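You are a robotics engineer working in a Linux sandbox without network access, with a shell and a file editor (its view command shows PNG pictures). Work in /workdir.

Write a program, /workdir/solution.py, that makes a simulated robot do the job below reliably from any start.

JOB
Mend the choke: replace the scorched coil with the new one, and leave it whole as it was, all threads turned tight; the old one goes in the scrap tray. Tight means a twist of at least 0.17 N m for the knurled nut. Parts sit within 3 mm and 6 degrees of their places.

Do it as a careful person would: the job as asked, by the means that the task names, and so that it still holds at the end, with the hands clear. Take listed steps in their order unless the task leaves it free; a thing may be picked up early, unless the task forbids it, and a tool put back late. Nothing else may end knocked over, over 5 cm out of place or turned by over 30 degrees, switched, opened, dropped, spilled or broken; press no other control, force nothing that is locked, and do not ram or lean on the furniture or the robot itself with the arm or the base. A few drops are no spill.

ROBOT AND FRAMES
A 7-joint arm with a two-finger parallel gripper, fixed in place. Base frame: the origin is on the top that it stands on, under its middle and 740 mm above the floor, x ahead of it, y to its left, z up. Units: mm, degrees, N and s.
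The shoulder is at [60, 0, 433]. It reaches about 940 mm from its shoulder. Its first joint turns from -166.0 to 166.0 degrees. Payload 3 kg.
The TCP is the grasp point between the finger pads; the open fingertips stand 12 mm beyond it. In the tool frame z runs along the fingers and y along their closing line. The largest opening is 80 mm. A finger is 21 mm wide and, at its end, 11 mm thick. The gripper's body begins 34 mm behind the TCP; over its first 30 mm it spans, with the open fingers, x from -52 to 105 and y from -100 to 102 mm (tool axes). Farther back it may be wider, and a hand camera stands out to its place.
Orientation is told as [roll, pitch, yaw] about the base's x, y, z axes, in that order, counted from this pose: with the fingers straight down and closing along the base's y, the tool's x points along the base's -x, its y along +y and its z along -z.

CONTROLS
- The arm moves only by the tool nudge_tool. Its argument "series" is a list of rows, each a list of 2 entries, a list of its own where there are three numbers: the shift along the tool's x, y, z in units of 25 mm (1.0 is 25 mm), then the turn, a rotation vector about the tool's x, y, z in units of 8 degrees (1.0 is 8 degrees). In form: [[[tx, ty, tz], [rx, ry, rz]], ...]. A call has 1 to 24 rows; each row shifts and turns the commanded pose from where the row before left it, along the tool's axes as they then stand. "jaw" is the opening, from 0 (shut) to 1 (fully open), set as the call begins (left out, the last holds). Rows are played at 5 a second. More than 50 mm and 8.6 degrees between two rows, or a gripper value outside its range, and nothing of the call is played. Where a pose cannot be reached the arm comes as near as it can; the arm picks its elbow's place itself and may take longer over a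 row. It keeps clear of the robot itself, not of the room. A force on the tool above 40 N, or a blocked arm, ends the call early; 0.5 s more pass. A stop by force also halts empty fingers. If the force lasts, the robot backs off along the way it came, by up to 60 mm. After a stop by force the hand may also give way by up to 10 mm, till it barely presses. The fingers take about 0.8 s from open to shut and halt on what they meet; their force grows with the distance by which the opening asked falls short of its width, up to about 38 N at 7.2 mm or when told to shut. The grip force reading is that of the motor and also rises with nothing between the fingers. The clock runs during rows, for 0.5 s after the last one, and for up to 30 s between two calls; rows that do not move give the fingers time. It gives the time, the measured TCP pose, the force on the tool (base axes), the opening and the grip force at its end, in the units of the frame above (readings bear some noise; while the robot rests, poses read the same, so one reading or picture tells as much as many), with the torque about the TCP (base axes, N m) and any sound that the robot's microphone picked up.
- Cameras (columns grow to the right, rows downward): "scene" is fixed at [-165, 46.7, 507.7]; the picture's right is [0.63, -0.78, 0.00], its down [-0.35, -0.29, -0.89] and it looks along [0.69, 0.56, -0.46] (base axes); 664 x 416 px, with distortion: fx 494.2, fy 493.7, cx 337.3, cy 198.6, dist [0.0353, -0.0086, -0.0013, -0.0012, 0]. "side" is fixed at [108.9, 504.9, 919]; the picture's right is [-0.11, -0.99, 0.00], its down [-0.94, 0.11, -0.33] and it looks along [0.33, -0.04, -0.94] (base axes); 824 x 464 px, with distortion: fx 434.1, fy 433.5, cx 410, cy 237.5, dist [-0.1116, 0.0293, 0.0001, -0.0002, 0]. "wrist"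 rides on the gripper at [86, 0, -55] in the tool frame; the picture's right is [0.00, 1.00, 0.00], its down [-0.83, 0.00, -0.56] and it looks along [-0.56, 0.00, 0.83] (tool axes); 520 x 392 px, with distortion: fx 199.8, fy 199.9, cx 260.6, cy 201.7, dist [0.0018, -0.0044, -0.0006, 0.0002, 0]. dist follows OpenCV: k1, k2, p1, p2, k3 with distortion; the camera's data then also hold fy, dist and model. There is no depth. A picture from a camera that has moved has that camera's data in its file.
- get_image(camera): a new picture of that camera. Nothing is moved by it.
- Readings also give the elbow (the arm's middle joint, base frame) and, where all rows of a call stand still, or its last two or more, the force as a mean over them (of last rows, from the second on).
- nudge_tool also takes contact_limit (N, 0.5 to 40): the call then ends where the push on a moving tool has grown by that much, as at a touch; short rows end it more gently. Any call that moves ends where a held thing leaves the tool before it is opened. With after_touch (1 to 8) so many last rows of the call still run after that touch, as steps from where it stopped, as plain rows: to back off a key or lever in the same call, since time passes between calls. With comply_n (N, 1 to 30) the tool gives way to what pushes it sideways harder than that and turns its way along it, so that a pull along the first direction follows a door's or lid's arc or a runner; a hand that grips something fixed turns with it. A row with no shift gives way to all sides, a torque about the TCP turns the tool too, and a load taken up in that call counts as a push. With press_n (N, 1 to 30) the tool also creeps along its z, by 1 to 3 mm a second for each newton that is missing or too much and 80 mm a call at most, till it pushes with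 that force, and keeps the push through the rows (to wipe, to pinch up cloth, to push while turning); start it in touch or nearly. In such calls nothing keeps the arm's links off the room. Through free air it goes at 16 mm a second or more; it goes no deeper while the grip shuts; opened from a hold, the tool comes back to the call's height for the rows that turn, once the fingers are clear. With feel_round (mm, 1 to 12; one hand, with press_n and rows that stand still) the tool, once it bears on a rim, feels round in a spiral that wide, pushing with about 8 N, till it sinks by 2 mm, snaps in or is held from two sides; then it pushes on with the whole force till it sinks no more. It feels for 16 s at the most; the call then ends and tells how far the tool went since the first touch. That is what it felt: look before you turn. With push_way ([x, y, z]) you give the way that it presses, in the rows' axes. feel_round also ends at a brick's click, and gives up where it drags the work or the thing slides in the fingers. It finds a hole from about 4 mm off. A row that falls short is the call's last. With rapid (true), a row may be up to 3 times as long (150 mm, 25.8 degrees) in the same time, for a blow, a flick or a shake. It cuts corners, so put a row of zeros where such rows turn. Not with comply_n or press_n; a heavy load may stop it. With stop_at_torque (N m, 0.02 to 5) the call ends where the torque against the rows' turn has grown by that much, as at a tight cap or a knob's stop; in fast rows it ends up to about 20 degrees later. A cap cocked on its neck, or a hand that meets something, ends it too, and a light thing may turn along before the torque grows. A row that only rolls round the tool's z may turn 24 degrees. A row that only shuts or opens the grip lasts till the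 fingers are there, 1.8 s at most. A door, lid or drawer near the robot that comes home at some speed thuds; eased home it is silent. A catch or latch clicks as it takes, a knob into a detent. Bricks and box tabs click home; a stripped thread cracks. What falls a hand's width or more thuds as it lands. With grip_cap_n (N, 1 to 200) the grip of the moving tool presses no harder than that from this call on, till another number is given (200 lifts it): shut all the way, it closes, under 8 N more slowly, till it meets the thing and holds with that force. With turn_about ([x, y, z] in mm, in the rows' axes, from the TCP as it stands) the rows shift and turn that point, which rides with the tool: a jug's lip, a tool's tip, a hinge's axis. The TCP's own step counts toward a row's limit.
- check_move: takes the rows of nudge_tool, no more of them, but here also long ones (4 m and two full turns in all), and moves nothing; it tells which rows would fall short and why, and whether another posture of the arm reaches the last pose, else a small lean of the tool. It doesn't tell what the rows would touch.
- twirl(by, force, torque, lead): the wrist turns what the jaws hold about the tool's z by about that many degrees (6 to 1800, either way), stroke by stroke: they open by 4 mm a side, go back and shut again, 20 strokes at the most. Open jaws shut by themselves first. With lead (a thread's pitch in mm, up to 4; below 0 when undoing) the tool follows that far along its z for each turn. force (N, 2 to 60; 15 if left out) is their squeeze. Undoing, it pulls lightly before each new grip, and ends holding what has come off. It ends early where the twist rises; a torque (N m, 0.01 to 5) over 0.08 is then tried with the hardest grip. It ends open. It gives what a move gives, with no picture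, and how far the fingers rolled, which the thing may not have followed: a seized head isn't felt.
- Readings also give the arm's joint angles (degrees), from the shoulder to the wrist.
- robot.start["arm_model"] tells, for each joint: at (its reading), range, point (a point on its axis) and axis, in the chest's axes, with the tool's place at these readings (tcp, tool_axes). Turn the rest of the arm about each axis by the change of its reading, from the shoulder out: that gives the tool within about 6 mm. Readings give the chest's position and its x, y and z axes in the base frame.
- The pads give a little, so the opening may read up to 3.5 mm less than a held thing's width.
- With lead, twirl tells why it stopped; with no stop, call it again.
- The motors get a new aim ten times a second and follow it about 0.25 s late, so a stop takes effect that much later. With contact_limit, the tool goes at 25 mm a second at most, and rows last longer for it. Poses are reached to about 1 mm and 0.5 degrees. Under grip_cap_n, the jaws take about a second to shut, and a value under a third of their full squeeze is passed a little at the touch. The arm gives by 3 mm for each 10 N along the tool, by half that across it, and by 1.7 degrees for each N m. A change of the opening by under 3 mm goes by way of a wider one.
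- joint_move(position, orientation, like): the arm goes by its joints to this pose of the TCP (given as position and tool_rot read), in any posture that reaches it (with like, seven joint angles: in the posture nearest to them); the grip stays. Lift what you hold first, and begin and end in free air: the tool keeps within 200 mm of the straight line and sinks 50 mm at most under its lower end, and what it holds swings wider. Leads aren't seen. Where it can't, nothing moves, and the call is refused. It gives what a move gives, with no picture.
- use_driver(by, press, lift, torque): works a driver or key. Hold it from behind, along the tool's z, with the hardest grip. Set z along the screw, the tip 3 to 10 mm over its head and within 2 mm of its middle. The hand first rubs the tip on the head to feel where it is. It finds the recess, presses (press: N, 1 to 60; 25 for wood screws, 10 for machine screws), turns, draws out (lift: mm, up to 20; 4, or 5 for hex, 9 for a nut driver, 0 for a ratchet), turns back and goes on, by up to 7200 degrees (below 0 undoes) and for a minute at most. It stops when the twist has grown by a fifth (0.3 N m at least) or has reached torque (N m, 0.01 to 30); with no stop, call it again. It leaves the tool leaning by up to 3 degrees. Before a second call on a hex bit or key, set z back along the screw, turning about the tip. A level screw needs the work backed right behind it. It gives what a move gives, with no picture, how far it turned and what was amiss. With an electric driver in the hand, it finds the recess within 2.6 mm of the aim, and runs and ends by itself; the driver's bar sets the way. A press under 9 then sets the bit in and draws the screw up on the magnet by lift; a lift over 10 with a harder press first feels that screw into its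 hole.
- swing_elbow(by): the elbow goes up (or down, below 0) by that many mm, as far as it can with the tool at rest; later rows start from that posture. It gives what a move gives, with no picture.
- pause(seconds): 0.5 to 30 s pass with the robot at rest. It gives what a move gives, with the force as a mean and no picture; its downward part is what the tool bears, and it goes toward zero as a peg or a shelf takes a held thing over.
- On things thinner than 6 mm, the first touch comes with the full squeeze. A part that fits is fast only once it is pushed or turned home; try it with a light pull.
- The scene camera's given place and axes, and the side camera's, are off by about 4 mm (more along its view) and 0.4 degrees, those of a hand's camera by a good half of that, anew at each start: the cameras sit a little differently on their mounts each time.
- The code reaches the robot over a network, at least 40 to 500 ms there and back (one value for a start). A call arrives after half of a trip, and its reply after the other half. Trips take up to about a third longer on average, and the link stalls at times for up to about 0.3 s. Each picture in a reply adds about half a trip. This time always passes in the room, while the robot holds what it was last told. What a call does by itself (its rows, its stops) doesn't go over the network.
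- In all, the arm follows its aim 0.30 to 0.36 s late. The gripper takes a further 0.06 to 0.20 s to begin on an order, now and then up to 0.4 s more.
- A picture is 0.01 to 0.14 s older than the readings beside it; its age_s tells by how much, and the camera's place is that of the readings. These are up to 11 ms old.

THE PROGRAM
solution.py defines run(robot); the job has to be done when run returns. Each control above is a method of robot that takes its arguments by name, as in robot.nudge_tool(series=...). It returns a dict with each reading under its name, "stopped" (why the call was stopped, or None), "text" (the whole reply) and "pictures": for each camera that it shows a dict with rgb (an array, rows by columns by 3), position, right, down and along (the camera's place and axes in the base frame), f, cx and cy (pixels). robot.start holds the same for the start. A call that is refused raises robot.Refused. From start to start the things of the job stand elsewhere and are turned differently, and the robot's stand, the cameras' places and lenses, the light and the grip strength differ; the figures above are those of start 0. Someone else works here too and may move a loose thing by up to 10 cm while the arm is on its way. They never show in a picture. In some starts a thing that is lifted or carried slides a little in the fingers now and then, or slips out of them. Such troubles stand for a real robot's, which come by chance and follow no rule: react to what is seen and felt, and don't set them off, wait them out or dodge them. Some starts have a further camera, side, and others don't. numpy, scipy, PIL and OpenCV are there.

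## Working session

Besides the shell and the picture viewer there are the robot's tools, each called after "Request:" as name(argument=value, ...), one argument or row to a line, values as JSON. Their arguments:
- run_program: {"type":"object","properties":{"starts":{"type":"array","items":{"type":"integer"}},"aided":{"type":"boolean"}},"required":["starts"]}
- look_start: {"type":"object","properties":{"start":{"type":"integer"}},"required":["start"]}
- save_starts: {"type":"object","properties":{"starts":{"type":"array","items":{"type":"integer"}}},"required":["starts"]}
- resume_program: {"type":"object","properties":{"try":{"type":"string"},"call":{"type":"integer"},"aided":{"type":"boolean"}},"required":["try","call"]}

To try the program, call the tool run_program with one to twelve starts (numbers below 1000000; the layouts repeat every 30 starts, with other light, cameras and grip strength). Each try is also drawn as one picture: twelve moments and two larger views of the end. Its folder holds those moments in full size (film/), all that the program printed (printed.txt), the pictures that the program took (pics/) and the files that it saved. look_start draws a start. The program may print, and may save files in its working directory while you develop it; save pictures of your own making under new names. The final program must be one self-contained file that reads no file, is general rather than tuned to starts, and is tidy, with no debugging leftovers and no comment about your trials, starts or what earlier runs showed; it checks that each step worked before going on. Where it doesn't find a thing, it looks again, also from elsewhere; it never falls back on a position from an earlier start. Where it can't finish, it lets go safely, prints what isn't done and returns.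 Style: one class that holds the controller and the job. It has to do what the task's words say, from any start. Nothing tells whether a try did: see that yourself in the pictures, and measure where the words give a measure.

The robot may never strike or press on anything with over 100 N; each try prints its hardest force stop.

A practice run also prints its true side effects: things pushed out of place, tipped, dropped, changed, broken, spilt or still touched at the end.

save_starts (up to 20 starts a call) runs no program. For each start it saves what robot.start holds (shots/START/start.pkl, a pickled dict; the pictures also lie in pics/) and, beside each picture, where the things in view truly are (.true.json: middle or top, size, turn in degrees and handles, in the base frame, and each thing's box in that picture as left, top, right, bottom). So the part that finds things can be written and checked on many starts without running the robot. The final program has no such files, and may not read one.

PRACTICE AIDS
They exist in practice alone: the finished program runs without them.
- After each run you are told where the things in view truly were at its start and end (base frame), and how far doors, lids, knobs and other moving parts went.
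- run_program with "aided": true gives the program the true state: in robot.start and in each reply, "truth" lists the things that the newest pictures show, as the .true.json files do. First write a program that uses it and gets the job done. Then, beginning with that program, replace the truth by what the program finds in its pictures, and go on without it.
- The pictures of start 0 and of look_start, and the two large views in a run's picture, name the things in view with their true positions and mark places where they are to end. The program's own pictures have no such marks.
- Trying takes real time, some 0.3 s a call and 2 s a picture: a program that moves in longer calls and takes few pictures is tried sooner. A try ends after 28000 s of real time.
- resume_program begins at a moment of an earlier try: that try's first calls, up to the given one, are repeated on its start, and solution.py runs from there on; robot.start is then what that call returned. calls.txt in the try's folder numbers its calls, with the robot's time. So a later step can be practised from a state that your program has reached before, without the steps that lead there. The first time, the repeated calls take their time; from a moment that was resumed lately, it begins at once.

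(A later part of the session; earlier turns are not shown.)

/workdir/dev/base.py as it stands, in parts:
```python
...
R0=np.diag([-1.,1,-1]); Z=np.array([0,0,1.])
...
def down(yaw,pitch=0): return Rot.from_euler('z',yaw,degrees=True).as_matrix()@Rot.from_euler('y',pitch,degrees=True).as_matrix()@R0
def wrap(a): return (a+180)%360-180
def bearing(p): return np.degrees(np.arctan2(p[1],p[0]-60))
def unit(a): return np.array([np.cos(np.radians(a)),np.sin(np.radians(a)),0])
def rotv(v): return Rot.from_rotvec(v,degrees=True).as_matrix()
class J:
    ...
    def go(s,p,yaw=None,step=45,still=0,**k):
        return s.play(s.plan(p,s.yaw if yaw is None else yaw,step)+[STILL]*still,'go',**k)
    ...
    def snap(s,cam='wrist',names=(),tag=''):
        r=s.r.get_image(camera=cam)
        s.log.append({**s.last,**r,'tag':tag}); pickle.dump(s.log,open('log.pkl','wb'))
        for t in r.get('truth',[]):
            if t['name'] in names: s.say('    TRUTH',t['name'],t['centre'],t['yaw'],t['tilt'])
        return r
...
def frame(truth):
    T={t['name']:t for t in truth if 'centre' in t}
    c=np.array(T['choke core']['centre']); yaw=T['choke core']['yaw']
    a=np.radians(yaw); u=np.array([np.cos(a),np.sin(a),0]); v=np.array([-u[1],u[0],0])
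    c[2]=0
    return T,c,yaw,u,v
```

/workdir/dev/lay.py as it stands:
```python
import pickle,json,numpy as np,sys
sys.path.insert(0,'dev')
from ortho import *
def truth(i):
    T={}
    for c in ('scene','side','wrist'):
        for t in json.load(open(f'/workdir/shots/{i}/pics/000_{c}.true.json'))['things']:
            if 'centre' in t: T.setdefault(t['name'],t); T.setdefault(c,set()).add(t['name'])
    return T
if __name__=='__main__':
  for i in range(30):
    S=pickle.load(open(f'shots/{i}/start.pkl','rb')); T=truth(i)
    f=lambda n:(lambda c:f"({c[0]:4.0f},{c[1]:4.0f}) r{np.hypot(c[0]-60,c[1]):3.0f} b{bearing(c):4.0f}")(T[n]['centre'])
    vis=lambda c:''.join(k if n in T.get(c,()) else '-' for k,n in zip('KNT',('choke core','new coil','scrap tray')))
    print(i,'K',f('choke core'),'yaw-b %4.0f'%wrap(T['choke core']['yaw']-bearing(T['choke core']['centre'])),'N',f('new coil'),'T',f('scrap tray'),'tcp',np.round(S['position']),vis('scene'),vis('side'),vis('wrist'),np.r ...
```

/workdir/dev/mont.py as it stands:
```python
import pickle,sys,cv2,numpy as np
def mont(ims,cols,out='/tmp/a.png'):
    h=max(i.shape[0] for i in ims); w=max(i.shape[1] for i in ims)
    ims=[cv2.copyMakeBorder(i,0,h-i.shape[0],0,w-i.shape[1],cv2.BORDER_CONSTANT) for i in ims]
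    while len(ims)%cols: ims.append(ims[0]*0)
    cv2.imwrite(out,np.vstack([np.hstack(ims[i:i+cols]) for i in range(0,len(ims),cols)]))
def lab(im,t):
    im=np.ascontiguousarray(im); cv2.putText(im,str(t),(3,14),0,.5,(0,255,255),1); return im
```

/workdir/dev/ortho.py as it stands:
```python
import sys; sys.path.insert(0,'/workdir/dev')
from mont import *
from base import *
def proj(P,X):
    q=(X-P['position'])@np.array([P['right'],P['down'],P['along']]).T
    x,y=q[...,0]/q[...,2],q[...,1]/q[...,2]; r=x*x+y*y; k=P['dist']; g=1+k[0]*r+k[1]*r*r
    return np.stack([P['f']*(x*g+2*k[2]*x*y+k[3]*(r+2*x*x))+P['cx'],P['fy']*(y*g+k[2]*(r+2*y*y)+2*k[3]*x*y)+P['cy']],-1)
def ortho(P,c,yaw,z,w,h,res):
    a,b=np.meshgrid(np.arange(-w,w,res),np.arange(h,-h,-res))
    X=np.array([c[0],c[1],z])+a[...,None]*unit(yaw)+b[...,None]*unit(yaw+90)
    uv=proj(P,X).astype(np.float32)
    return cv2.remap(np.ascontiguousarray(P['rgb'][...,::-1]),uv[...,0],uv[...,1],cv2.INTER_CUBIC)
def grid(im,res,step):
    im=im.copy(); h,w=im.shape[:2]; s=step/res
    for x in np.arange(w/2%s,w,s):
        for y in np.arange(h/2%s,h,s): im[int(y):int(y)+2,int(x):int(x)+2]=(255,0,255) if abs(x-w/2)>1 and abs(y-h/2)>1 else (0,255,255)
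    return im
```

View /tmp/a.png

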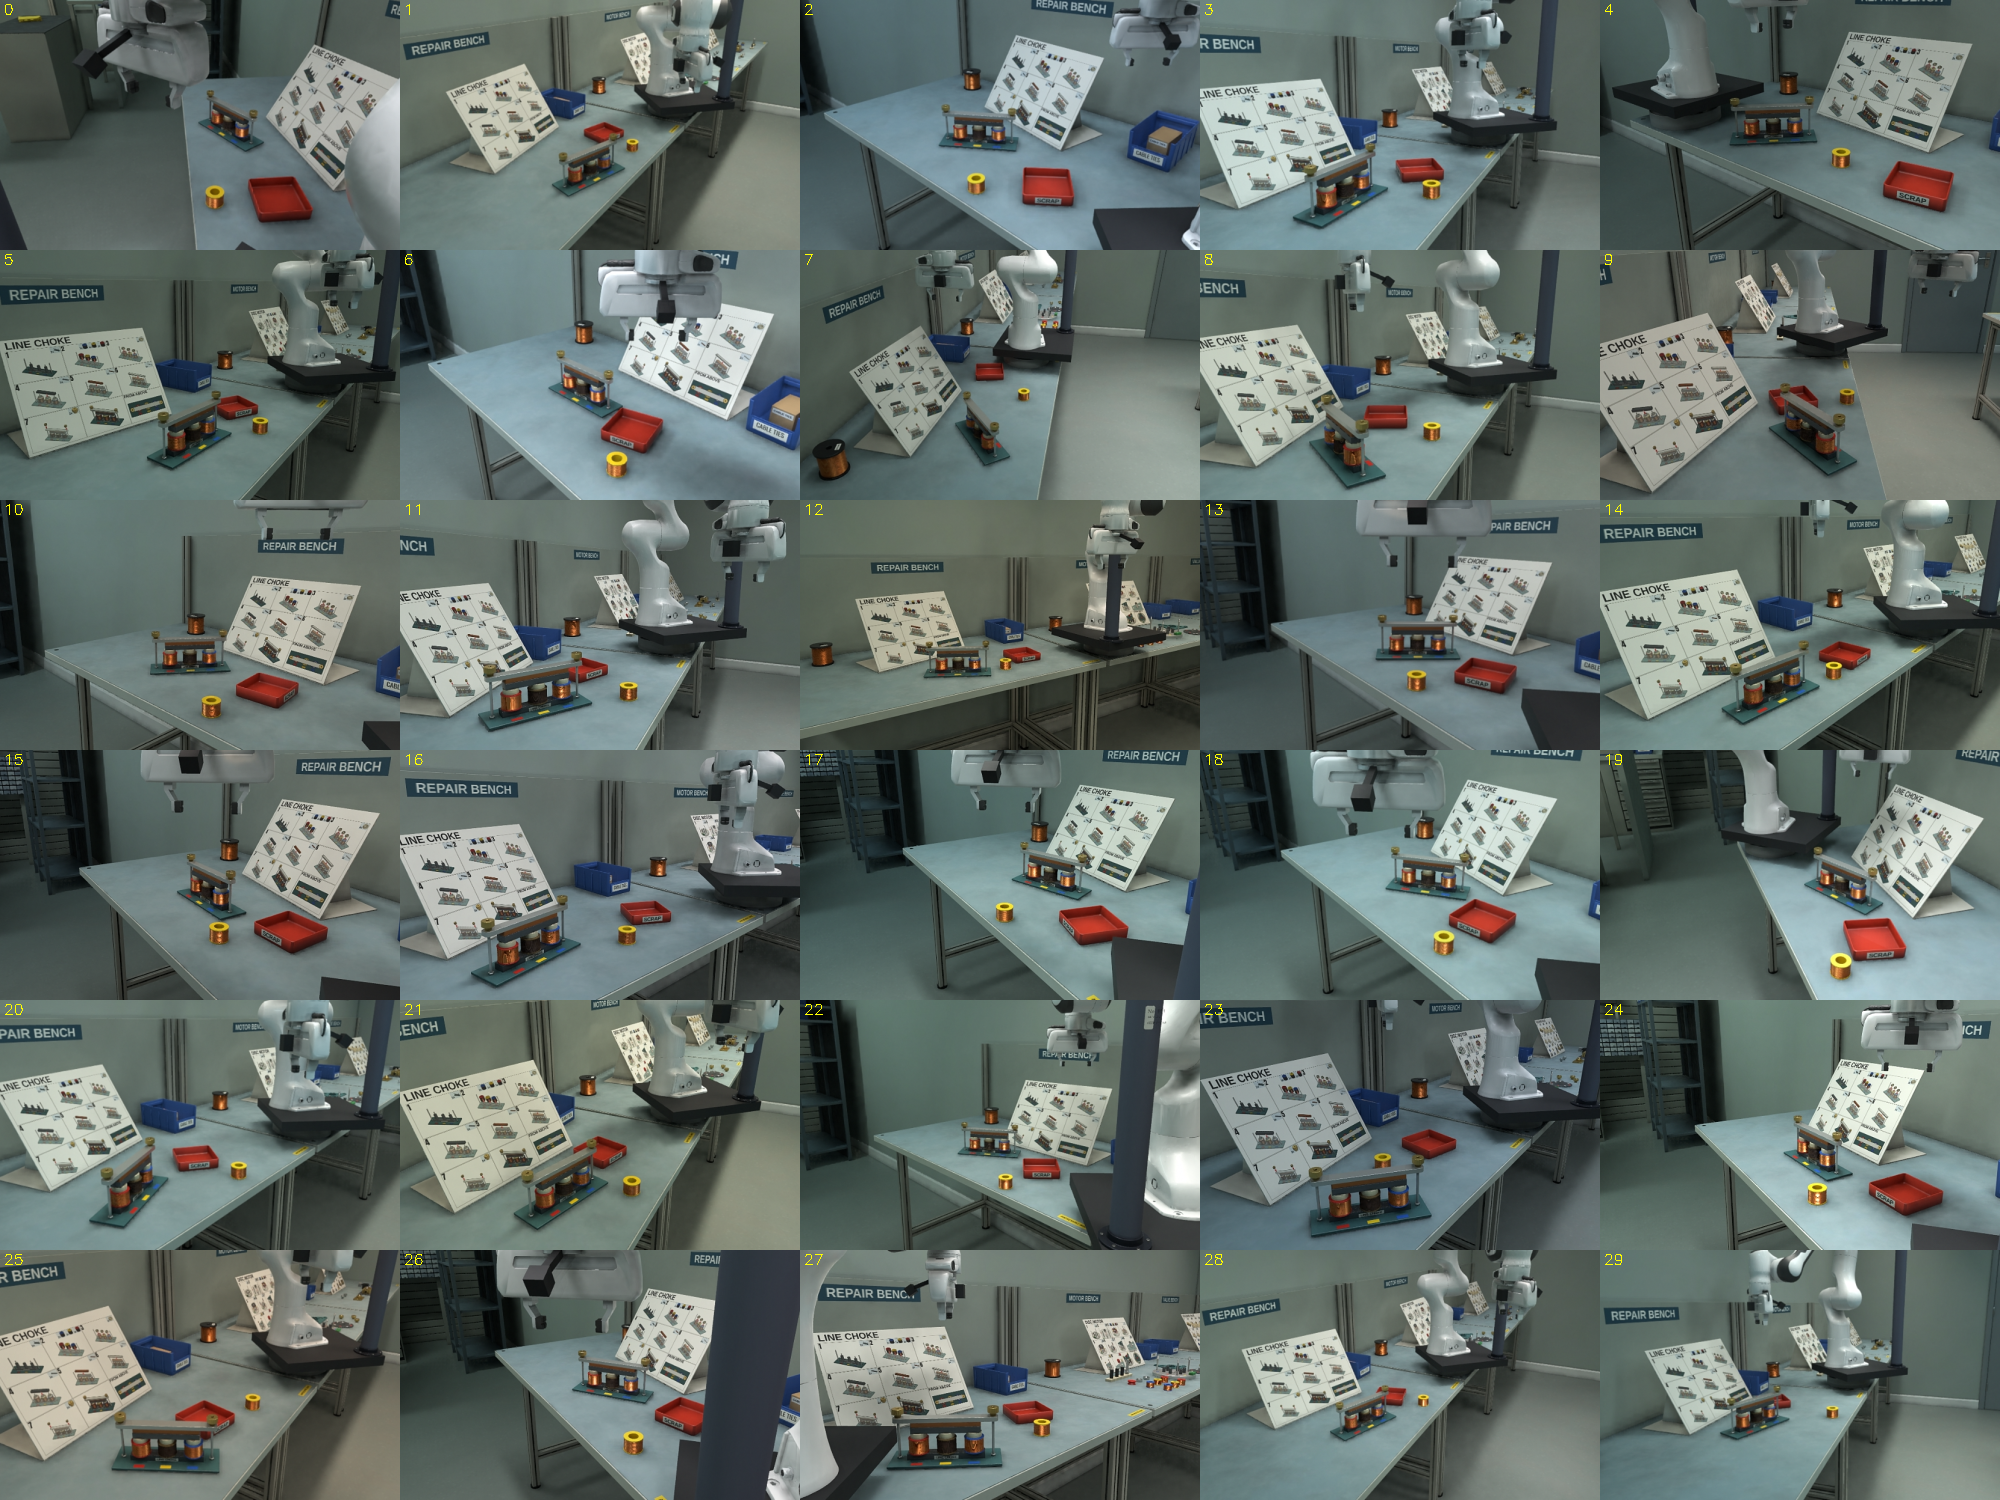

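```bash
cd /workdir; python3 - <<'E'
import re
s=open('dev/lay.py').read()
s=s.replace("if 'centre' in t: T.setdefault(t['name'],t); T.setdefault(c,set()).add(t['name'])","if 'top' in t: t['centre']=t['top']\n            if 'centre' in t: T.setdefault(t['name'],t); T.setdefault(c,set()).add(t['name'])")
open('dev/lay.py','w').write(s)
E
python3 dev/lay.py; python3 - <<'E'
import sys; sys.path.insert(0,'/workdir/dev')
from lay import *
ims=[]
for i in range(30):
    S=pickle.load(open(f'/workdir/shots/{i}/start.pkl','rb'))
    P=S['pictures']['side']
    im=ortho(P,[300,300],0,0,700,700,3.5)
    cv2.circle(im,(int((700-240)/3.5),int((700+300)/3.5)),int(780/3.5),(0,255,0),1)
    cv2.circle(im,(int((700-240)/3.5),int((700+300)/3.5)),int(310/3.5),(0,255,0),1)
    ims.append(lab(im,i))
mont(ims[:15],5,'/tmp/a.png'); mont(ims[15:],5,'/tmp/b.png')
E
```

```text
0 K ( 577, 536) r745 b  46 yaw-b -149 N ( 278, 371) r430 b  60 T ( 372, 254) r402 b  39 tcp [121. 381. 334.] KNT KNT KNT [-165.   47.  508.]
1 K ( 507, 514) r681 b  49 yaw-b  160 N ( 313, 358) r438 b  55 T ( 389, 220) r396 b  34 tcp [182. 502. 290.] KNT KNT KNT [ 695. 1468.  600.]
2 K ( 601, 444) r700 b  39 yaw-b -139 N ( 356, 446) r535 b  56 T ( 343, 270) r391 b  44 tcp [471.  11. 296.] KNT KNT KNT [-373.  409.  528.]
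3 K ( 616, 456) r719 b  39 yaw-b -179 N ( 406, 480) r592 b  54 T ( 382, 326) r458 b  45 tcp [270. 415. 324.] KNT KNT KNT [ 722. 1232.  350.]
4 K ( 343,  49) r287 b  10 yaw-b   33 N ( 579,  32) r520 b   4 T ( 771,  29) r712 b   2 tcp [478. -83. 333.] KNT KNT KNT [ 975. -616.  394.]
5 K ( 575, 450) r684 b  41 yaw-b  180 N ( 372, 396) r504 b  52 T ( 404, 230) r414 b  34 tcp [132. 364. 354.] KNT KNT KNT [ 707. 1265.  405.]
6 K ( 636, 442) r726 b  38 yaw-b -170 N ( 324, 341) r431 b  52 T ( 459, 303) r501 b  37 tcp [324. 275. 314.] KNT KNT KNT [-263.  343.  518.]
7 K ( 669, -39) r610 b  -4 yaw-b -136 N ( 379,  51) r323 b   9 T ( 204,-131) r195 b -42 tcp [ 404. -228.  389.] KNT KNT KNT [1542.  232.  678.]
8 K ( 601, 452) r705 b  40 yaw-b -118 N ( 368, 406) r510 b  53 T ( 444, 254) r460 b  33 tcp [516. 216. 329.] KNT KNT KNT [ 712. 1174.  356.]
9 K ( 583, 538) r750 b  46 yaw-b -143 N ( 335, 443) r521 b  58 T ( 467, 344) r533 b  40 tcp [ 43. 538. 315.] KNT KNT KNT [1082. 1057.  458.]
10 K ( 662, 504) r785 b  40 yaw-b -124 N ( 369, 449) r545 b  55 T ( 472, 301) r510 b  36 tcp [208. 323. 396.] KNT KNT KNT [-354.  481.  370.]
11 K ( 597, 405) r673 b  37 yaw-b  154 N ( 373, 417) r521 b  53 T ( 424, 197) r414 b  28 tcp [115. 502. 302.] KNT KNT KNT [ 747. 1150.  331.]
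12 K (  52, 729) r729 b  91 yaw-b  151 N (  13, 549) r551 b  95 T (  91, 421) r422 b  86 tcp [-286.  327.  397.] KNT KNT KNT [-1072.  1224.   427.]
13 K ( 565, 424) r659 b  40 yaw-b -122 N ( 346, 407) r497 b  55 T ( 411, 243) r427 b  35 tcp [147. 383. 309.] KNT KNT KNT [-402.  348.  346.]
14 K ( 555, 515) r714 b  46 yaw-b  175 N ( 392, 404) r523 b  51 T ( 340, 289) r402 b  46 tcp [422. 239. 383.] KNT KNT KNT [ 532. 1274.  434.]
15 K ( 619, 471) r731 b  40 yaw-b -176 N ( 407, 403) r532 b  49 T ( 460, 247) r470 b  32 tcp [241. 398. 320.] KNT KNT KNT [-296.  285.  370.]
16 K ( 644, 508) r774 b  41 yaw-b -165 N ( 431, 401) r546 b  47 T ( 375, 219) r384 b  35 tcp [197. 391. 300.] KNT KNT KNT [ 451. 1204.  351.]
17 K ( 590, 374) r649 b  35 yaw-b -151 N ( 352, 460) r545 b  58 T ( 346, 246) r377 b  41 tcp [229. 428. 310.] KNT KNT KNT [-414.  272.  420.]
18 K ( 589, 429) r681 b  39 yaw-b -139 N ( 293, 370) r437 b  58 T ( 407, 282) r447 b  39 tcp [176. 476. 301.] KNT KNT KNT [-346.  355.  450.]
19 K ( 241, 380) r421 b  65 yaw-b    4 N ( 555, 489) r696 b  45 T ( 430, 524) r641 b  55 tcp [ 76. 400. 332.] KNT KNT KNT [1093.  663.  519.]
20 K ( 593, 497) r729 b  43 yaw-b -154 N ( 317, 393) r470 b  57 T ( 433, 288) r471 b  38 tcp [192. 479. 306.] KNT KNT KNT [ 484. 1268.  420.]
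21 K ( 557, 432) r659 b  41 yaw-b  171 N ( 388, 455) r561 b  54 T ( 406, 248) r426 b  36 tcp [173. 493. 373.] KNT KNT KNT [ 684. 1151.  510.]
22 K ( 603, 461) r712 b  40 yaw-b -140 N ( 280, 389) r447 b  61 T ( 402, 273) r438 b  39 tcp [505. 151. 365.] KNT KNT KNT [-720.  358.  446.]
23 K ( 551, 529) r722 b  47 yaw-b  140 N ( 506, 323) r551 b  36 T ( 358, 211) r365 b  35 tcp [468. 126. 358.] KNT KNT KNT [ 573. 1155.  432.]
24 K ( 579, 463) r696 b  42 yaw-b -176 N ( 364, 409) r510 b  53 T ( 427, 217) r426 b  31 tcp [448. 231. 305.] KNT KNT KNT [-333.  252.  382.]
25 K ( 560, 490) r700 b  44 yaw-b  122 N ( 284, 288) r365 b  52 T ( 442, 350) r518 b  42 tcp [209. 428. 389.] KNT KNT KNT [ 612. 1156.  510.]
26 K ( 546, 435) r652 b  42 yaw-b -142 N ( 250, 317) r370 b  59 T ( 416, 208) r412 b  30 tcp [ 45. 380. 331.] KNT KNT KNT [-402.  212.  432.]
27 K ( 234, 280) r330 b  58 yaw-b  -54 N ( 456, 444) r595 b  48 T ( 424, 587) r691 b  58 tcp [196. 523. 312.] KNT KNT KNT [ 374. -442.  337.]
28 K ( 557, 455) r674 b  42 yaw-b  165 N ( 293, 360) r429 b  57 T ( 407, 272) r441 b  38 tcp [ 62. 555. 396.] KNT KNT KNT [ 785. 1555.  619.]
29 K ( 627, 400) r694 b  35 yaw-b  170 N ( 346, 424) r511 b  56 T ( 488, 188) r467 b  24 tcp [493.  86. 338.] KNT KNT KNT [ 976. 1478.  413.]
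```

View /tmp/a.png

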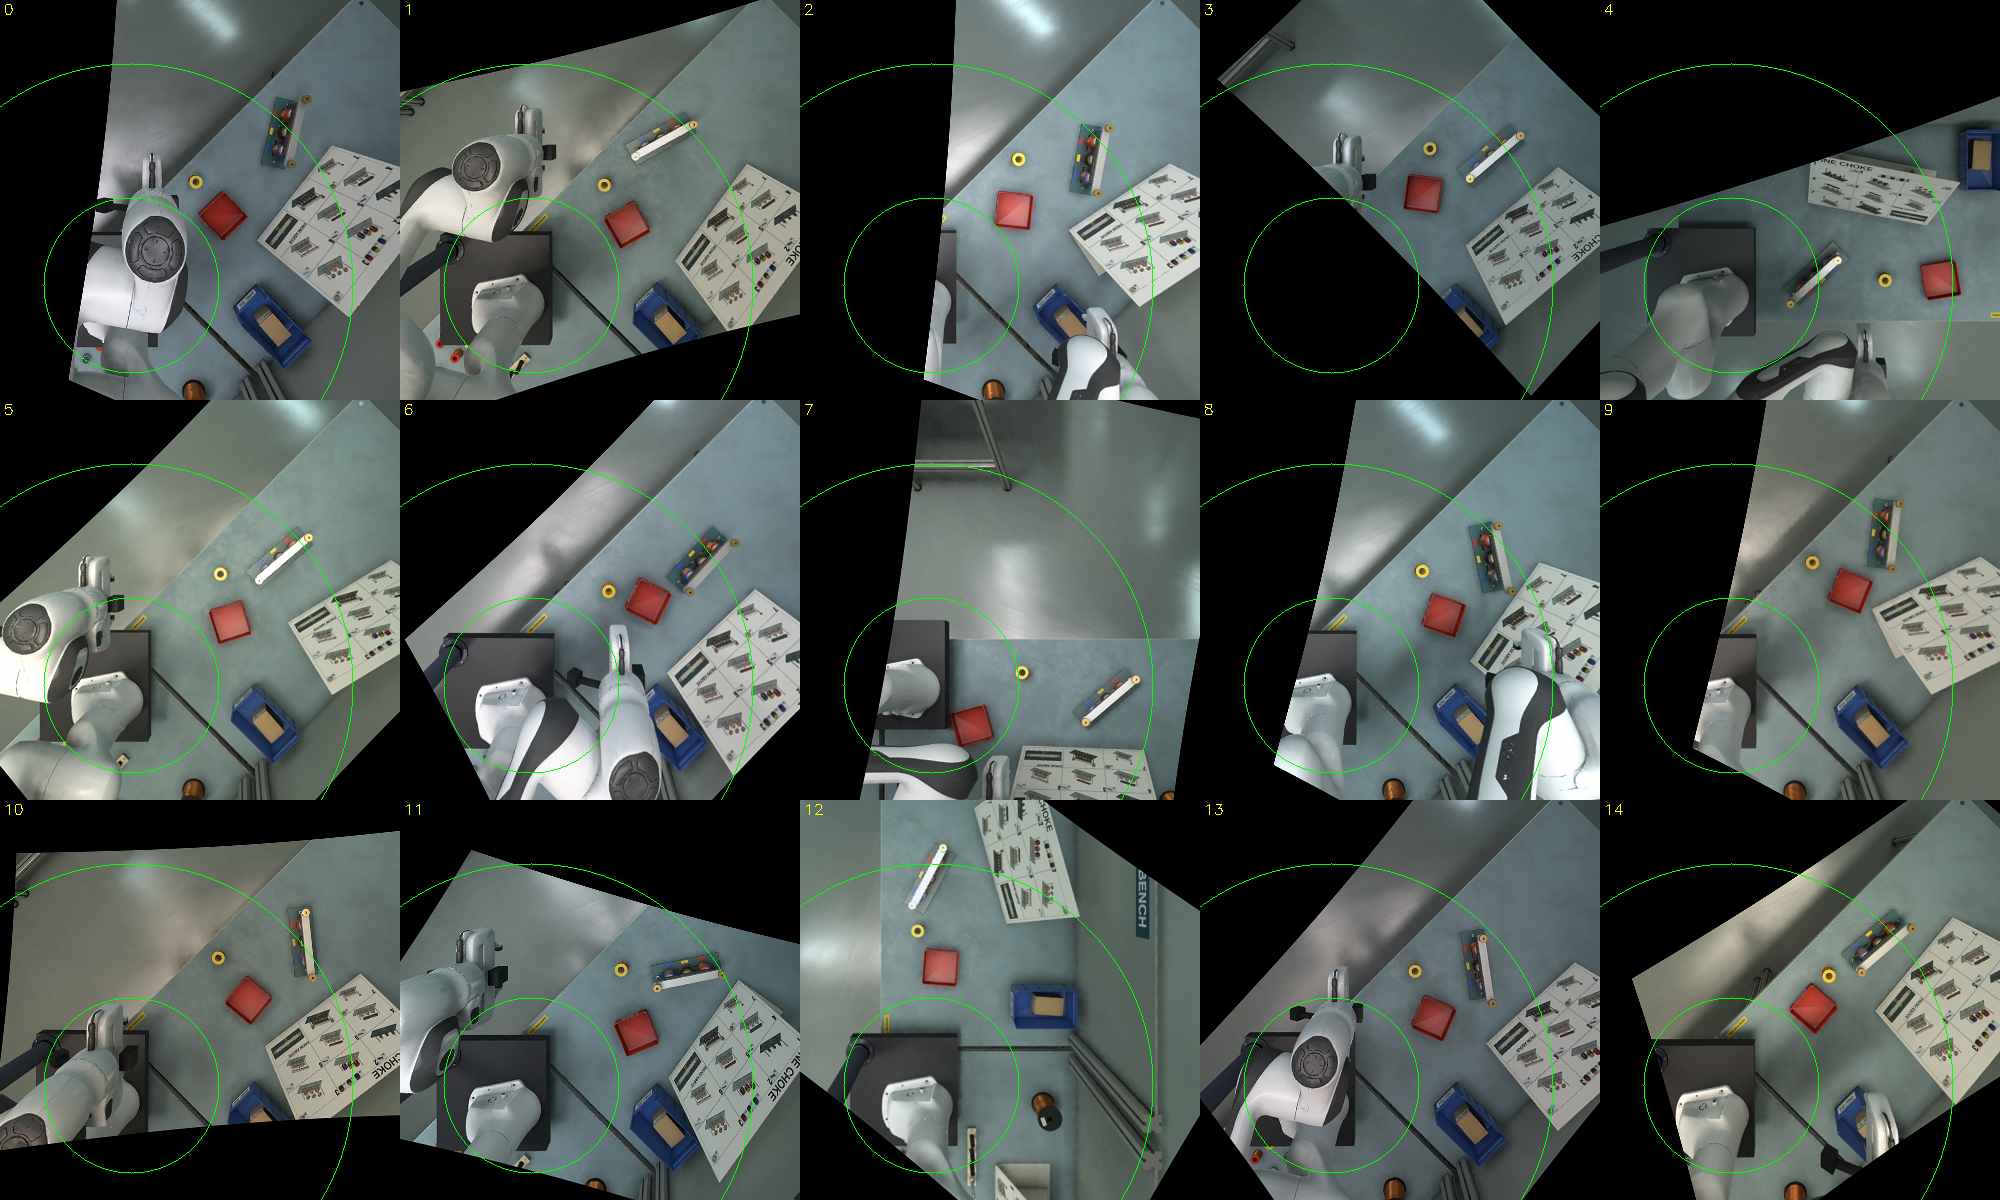

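```bash
cd /workdir; df -h . | tail -1; du -sh runs; ls runs/006_start1 runs/006_start1/pics | head -40; head -c 700 runs/006_start1/pics/*wrist.json | head -30; head -20 runs/006_start1/calls.txt; python3 - <<'E'
import sys; sys.path.insert(0,'/workdir/dev')
from ortho import *
for f in ['006_start1','007_start7']:
    L=pickle.load(open(f'/workdir/runs/{f}/log.pkl','rb')); A=[];B=[]
    for e in L:
        if 'wrist' not in e['pictures']: continue
        P=e['pictures']['wrist']; R=Rot.from_euler('xyz',e['tool_rot'],degrees=True).as_matrix()@R0
        C=np.array([P['right'],P['down'],P['along']]).T
        A.append(R.T@C); B.append(R.T@(np.array(P['position'])-e['position']))
    A=Rot.from_matrix(A); m=A.mean(); print(f,len(B),(A*m.inv()).as_rotvec(degrees=True).std(0),np.std(B,0),m.as_euler('xyz',degrees=True))
print(P['right'],P['position'],e['tool_rot'],e['position'],P['dist'],P.keys())
print(L[0]['truth'][0])
E
```

```text
/dev/vda        252G  1.7G   80G   3% /
244M	runs
runs/006_start1:
calls.txt
film
film.png
log.pkl
pics
printed.txt
solution.py

runs/006_start1/pics:
000_scene.json
000_scene.png
000_side.json
000_side.png
000_wrist.json
000_wrist.png
003_wrist.json
003_wrist.png
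006_wrist.json
006_wrist.png
008_wrist.json
008_wrist.png
011_wrist.json
011_wrist.png
015_wrist.json
015_wrist.png
017_wrist.json
017_wrist.png
019_wrist.json
019_wrist.png
022_wrist.json
022_wrist.png
024_wrist.json
024_wrist.png
026_wrist.json
026_wrist.png
029_wrist.json
029_wrist.png
031_wrist.json
031_wrist.png
==> runs/006_start1/pics/000_wrist.json <==
{"position": [96.9, 502.0, 345.6], "right": [0.0002, 1.0, -0.0001], "down": [0.8261, -0.0001, 0.5636], "along": [0.5636, -0.0001, -0.8261], "f": 199.8, "cx": 260.6, "cy": 201.7, "fy": 199.9, "dist": [0.0018, -0.0044, -0.0006, 0.0002, 0], "model": "radial", "age_s": 0.043}
==> runs/006_start1/pics/003_wrist.json <==
{"position": [406.0, 396.0, 403.1], "right": [-0.7547, 0.6561, -0.0036], "down": [0.5398, 0.624, 0.565], "along": [0.373, 0.4245, -0.825], "f": 199.8, "cx": 260.6, "cy": 201.7, "fy": 199.9, "dist": [0.0018, -0.0044, -0.0006, 0.0002, 0], "model": "radial", "age_s": 0.05}
==> runs/006_start1/pics/006_wrist.json <==
{"position": [427.9, 422.2, 244.6], "right": [-0.7543, 0.6566, -0.0038], "down": [0.5401, 0.6238, 0.565], "along": [0.3732, 0.4242, -0.8251], "f": 199.8, "cx": 260.6, "cy": 201.7, "fy": 199.9, "dist": [0.0018, -0.0044, -0.0006, 0.0002, 0], "model": "radial", "age_s": 0.025}
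==> runs/006_start1/pics/008_wrist.json <==
{"position": [511.6, 407.7, 246.9], "right": [-0.9479, -0.3186, -0.0014], "down": [-0.2645, 0.7847, 0.5606], "along": [-0.1775, 0.5317, -0.8282], "f": 199.8, "cx": 260.6, "cy": 201.7, "fy": 199.9, "dist": [0.0018, -0.0044, -0.0006, 0.0002, 0], "model": "radial", "age_s": 0.023}
==> runs/006_start1/pics/011_wrist.json <==
{"position": [569.1, 472.3, 244.8], "right": [-0.1885, -0.9821, 0.0006], "down": [-0.8101, 0.1558, 0.5652], "along": [-0.5552, 0.106, -0.8249], "f": 199.8, "cx": 260.6, "cy": 201.7, "fy": 199.9, "dist": [0.0018, -0.0044, -0.0006, 0.0002, 0], "model": "radial", "age_s": 0.033}
==> runs/006_start1/pics/015_wrist.json <==
{"position": [446.2, 564.0, 244.8], "right": [0.8925, 0.451, 0.0055], "down": [0.3705, -0.7399, 0.5614], "along": [0.2572, -0.499, -0.8275], "f": 199.8, "cx": 260.6, "cy": 201.7, "fy": 199.9, "dist": [0.0018, -0.0044, -0.0006, 0.0002, 0], "model": "radial", "age_s": 0.03}
==> runs/006_start1/pics/017_wrist.json <==
{"position": [456.7, 569.3, 244.6], "right": [0.9468, 0.322, -0.0008], "down": [0.2656, -0.7797, 0.5669], "along": [0.182, -0.5369, -0.8238], "f": 199.8, "cx": 260.6, "cy": 201.7, "fy": 199.9, "dist": [0.0018, -0.0044, -0.0006, 0.0002, 0], "model": "radial", "age_s": 0.046}
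==> runs/006_start1/pics/019_wrist.json <==
{"position": [445.7, 564.1, 243.1], "right": [0.8925, 0.451, 0.0028], "down": [0.3711, -0.7379, 0.5637], "along": [0.2563, -0.502, -0.826], "f": 199.8, "cx": 260.6, "cy": 201.7, "fy": 199.9, "dist": [0.0018, -0.0044, -0.0006, 0.0002, 0], "model": "radial", "age_s": 0.031}
==> runs/006_start1/pics/022_wrist.json <==
{"position": [446.9, 564.0, 243.0], "right": [0.8927, 0.4507, 0.0026], "down": [0.3707, -0.7376, 0.5643], "along": [0.2562, -0.5027, -0.8256], "f": 199.8, "cx": 260.6, "cy": 201.7, "fy": 199.9, "dist": [0.0018, -0.0044, -0.0006, 0.0002, 0], "model": "radial", "age_s": 0.054}
==> runs/006_start1/pics/024_wrist.json <==
{"position": [447.1, 564.8, 244.0], "right": [0.8927, 0.4506, 0.0026], "down": [0.3707, -0.7376, 0.5643], "along": [0.2562, -0.5028, -0.8256], "f": 199.8, "cx": 260.6, "cy": 201.7, "fy": 199.9, "dist": [0.0018, -0.0044, -0.0006, 0.0002, 0], "model": "radial", "age_s": 0.027}
==> runs/006_start1/pics/026_wrist.json <==
{"position": [447.1, 564.8, 243.9], "right": [0.8927, 0.4506, 0.0025], "down": [0.3707, -0.7376, 0.5643], "along": [0.2561, -0.5028, -0.8256], "f": 199.8, "cx": 260.6, "cy": 201.7, "fy": 199.9, "dist": [0.0018, -0.0044, -0.0006, 0.0002, 0], "model": "radial", "age_s": 0.031}
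==> runs/006_start1/pics/029_wrist.json <==
{"position": [448.9, 564.5, 243.9], "right": [0.8928, 0.4505, 0.0027], "down": [0.3706, -0.7378, 0.5643], "along": [0.2561, -0.5028, -0.8256], "f": 199.8, "cx": 260.6, "cy": 201.7, "fy": 199.9, "dist": [0.0018, -0.0044, -0.0006, 0.0002, 0], "model": "radial", "age_s": 0.034}
==> runs/006_start1/pics/031_wrist.json <==
{"position": [448.6, 564.7, 244.1], "right": [0.8938, 0.4486, 0.0029], "down": [0.3689, -0.7386, 0.5644], "along": [0.2552, -0.5034, -0.8255], "f": 199.8, "cx": 260.6, "cy": 201.7, "fy": 199.9, "dist": [0.0018, -0.0044, -0.0006, 0.0002, 0], "model": "radial", "age_s": 0.034}
==> runs/006_start1/pics/040_wrist.json <==
{"position": [448.4, 565.2, 260.0], "right": [0.8938, 0.4486, 0.0027], "down": [0.369, -0.7386, 0.5642], "along": [0.2551, -0.5032, -0.8256], "f": 199.8, "cx": 260.6, "cy": 201.7, "fy": 199.9, "dist": [0.0018, -0.0044, -0.0006, 0.0002, 0], "model": "radial", "age_s": 0.03}
==> runs/006_start1/pics/044_wrist.json <==
{"position": [448.7, 566.0, 244.1], "right": [0.8936, 0.4489, 0.0024], "down": [0.3693, -0.7382, 0.5645], "along": [0.2552, -0.5035, -0.8255], "f": 199.8, "cx": 260.6, "cy": 201.7, "fy": 199.9, "dist": [0.0018, -0.0044, -0.0006, 0.0002, 0], "model": "radial", "age_s": 0.053}1 1.4 s nudge_tool
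2 3.9 s nudge_tool
3 4.3 s get_image
4 6.8 s nudge_tool
5 7.1 s get_image
6 10.2 s nudge_tool
7 10.5 s get_image
8 13.6 s nudge_tool
9 13.9 s get_image
10 18.6 s nudge_tool
11 19.8 s nudge_tool
12 20.1 s get_image
13 21.8 s nudge_tool
14 22.1 s get_image
15 23.6 s nudge_tool
16 23.9 s get_image
17 25.6 s nudge_tool
18 25.9 s get_image
19 27.7 s nudge_tool
20 27.9 s get_image
006_start1 14 [0.09 0.06 0.03] [0.27 0.43 0.15] [-34.26   0.01  90.03]
007_start7 39 [0.06 0.05 0.04] [0.33 0.25 0.2 ] [-34.26  -0.07  89.95]
[ 0.77  0.64 -0.  ] [614.8  26.4 186.3] [0.0, -0.3, -50.5] [669.2, -39.6, 131.5] [ 0. -0. -0.  0.  0.] dict_keys(['position', 'right', 'down', 'along', 'f', 'cx', 'cy', 'fy', 'dist', 'model', 'age_s', 'rgb'])
{'name': 'choke core', 'centre': [668.0, -39.0, 57.0], 'size': [240.0, 84.0, 113.0], 'yaw': -140.0, 'tilt': 0, 'foot_top_z': [0.0, 113.0]}
```

```bash
cd /workdir; cat > dev/exp_survey.py <<'E'
def posture(p,yaw):
    out=unit(bearing(p)); side=np.cross(Z,out)
    for lean in sorted(range(-40,41),key=abs):
        T=rotv(side*lean); w=p+T@(207*Z-88*out)
        if 225<np.linalg.norm(w-[60,0,433])<708: break
    return T@down(yaw)
class K(J):
    def plan(s,p,yaw,step=45):
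        p=np.array(p,float); n=max(1,int(np.ceil(np.linalg.norm(p-s.p)/step)))
        while True:
            P=[s.p+(p-s.p)*i/n for i in range(n+1)]; Rs=[s.R]+[posture(P[i],s.yaw+(yaw-s.yaw)*i/n) for i in range(1,n+1)]
            rows=[[Rs[i].T@(P[i+1]-P[i])/25,Rot.from_matrix(Rs[i].T@Rs[i+1]).as_rotvec(degrees=True)/8] for i in range(n)]
            if max(np.linalg.norm(r[1]) for r in rows)<1.05: break
            n+=1
        s.p,s.R,s.yaw=p,Rs[-1],yaw
        return [[a.round(5).tolist(),b.round(5).tolist()] for a,b in rows]
def run(robot):
    j=K(robot); j.log.append({**robot.start,'tag':'start'})
    T={t['name']:np.array(t.get('centre',t.get('top')))*[1,1,0] for t in robot.start['truth']}
    _,c,yaw,u,v=frame(robot.start['truth'])
    b0=bearing(T['scrap tray']); b=bearing(c); O=np.array([60,0,0])
    j.go([*j.p[:2],390])
    for d in (-35,0,35):
        b1=bearing(j.p); r1=np.linalg.norm((j.p-O)[:2]); n=int(abs(b0+d-b1)//40)+1; y1=j.yaw
        for i in range(1,n+1): j.go(O+unit(b1+(b0+d-b1)*i/n)*(r1+(380-r1)*i/n)+Z*390,y1+(b0+d-y1)*i/n)
        j.snap(tag=f'S{d}')
    for d in (-90,0,90,180):
        j.go(c+Z*320,b+d); j.snap(tag=f'H{d}')
    ys=[b+(yaw+k*90-b+100)%360-100 for k in range(4)]
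    for y in sorted(ys,reverse=True):
        if y<b+200: j.go(c+Z*170,y); j.snap(tag=f'L{wrap(y-yaw):.0f}')
    for n in ('new coil','scrap tray'):
        p=T[n]; r=max(340,np.linalg.norm(p-O)); p=O+unit(bearing(p))*r
        j.go(p+Z*190,bearing(p)+(180 if r<345 else 0)); j.snap(tag=n)
    print('ok')
E
cat dev/base.py dev/exp_survey.py > solution.py
```

```text
(no output)
```

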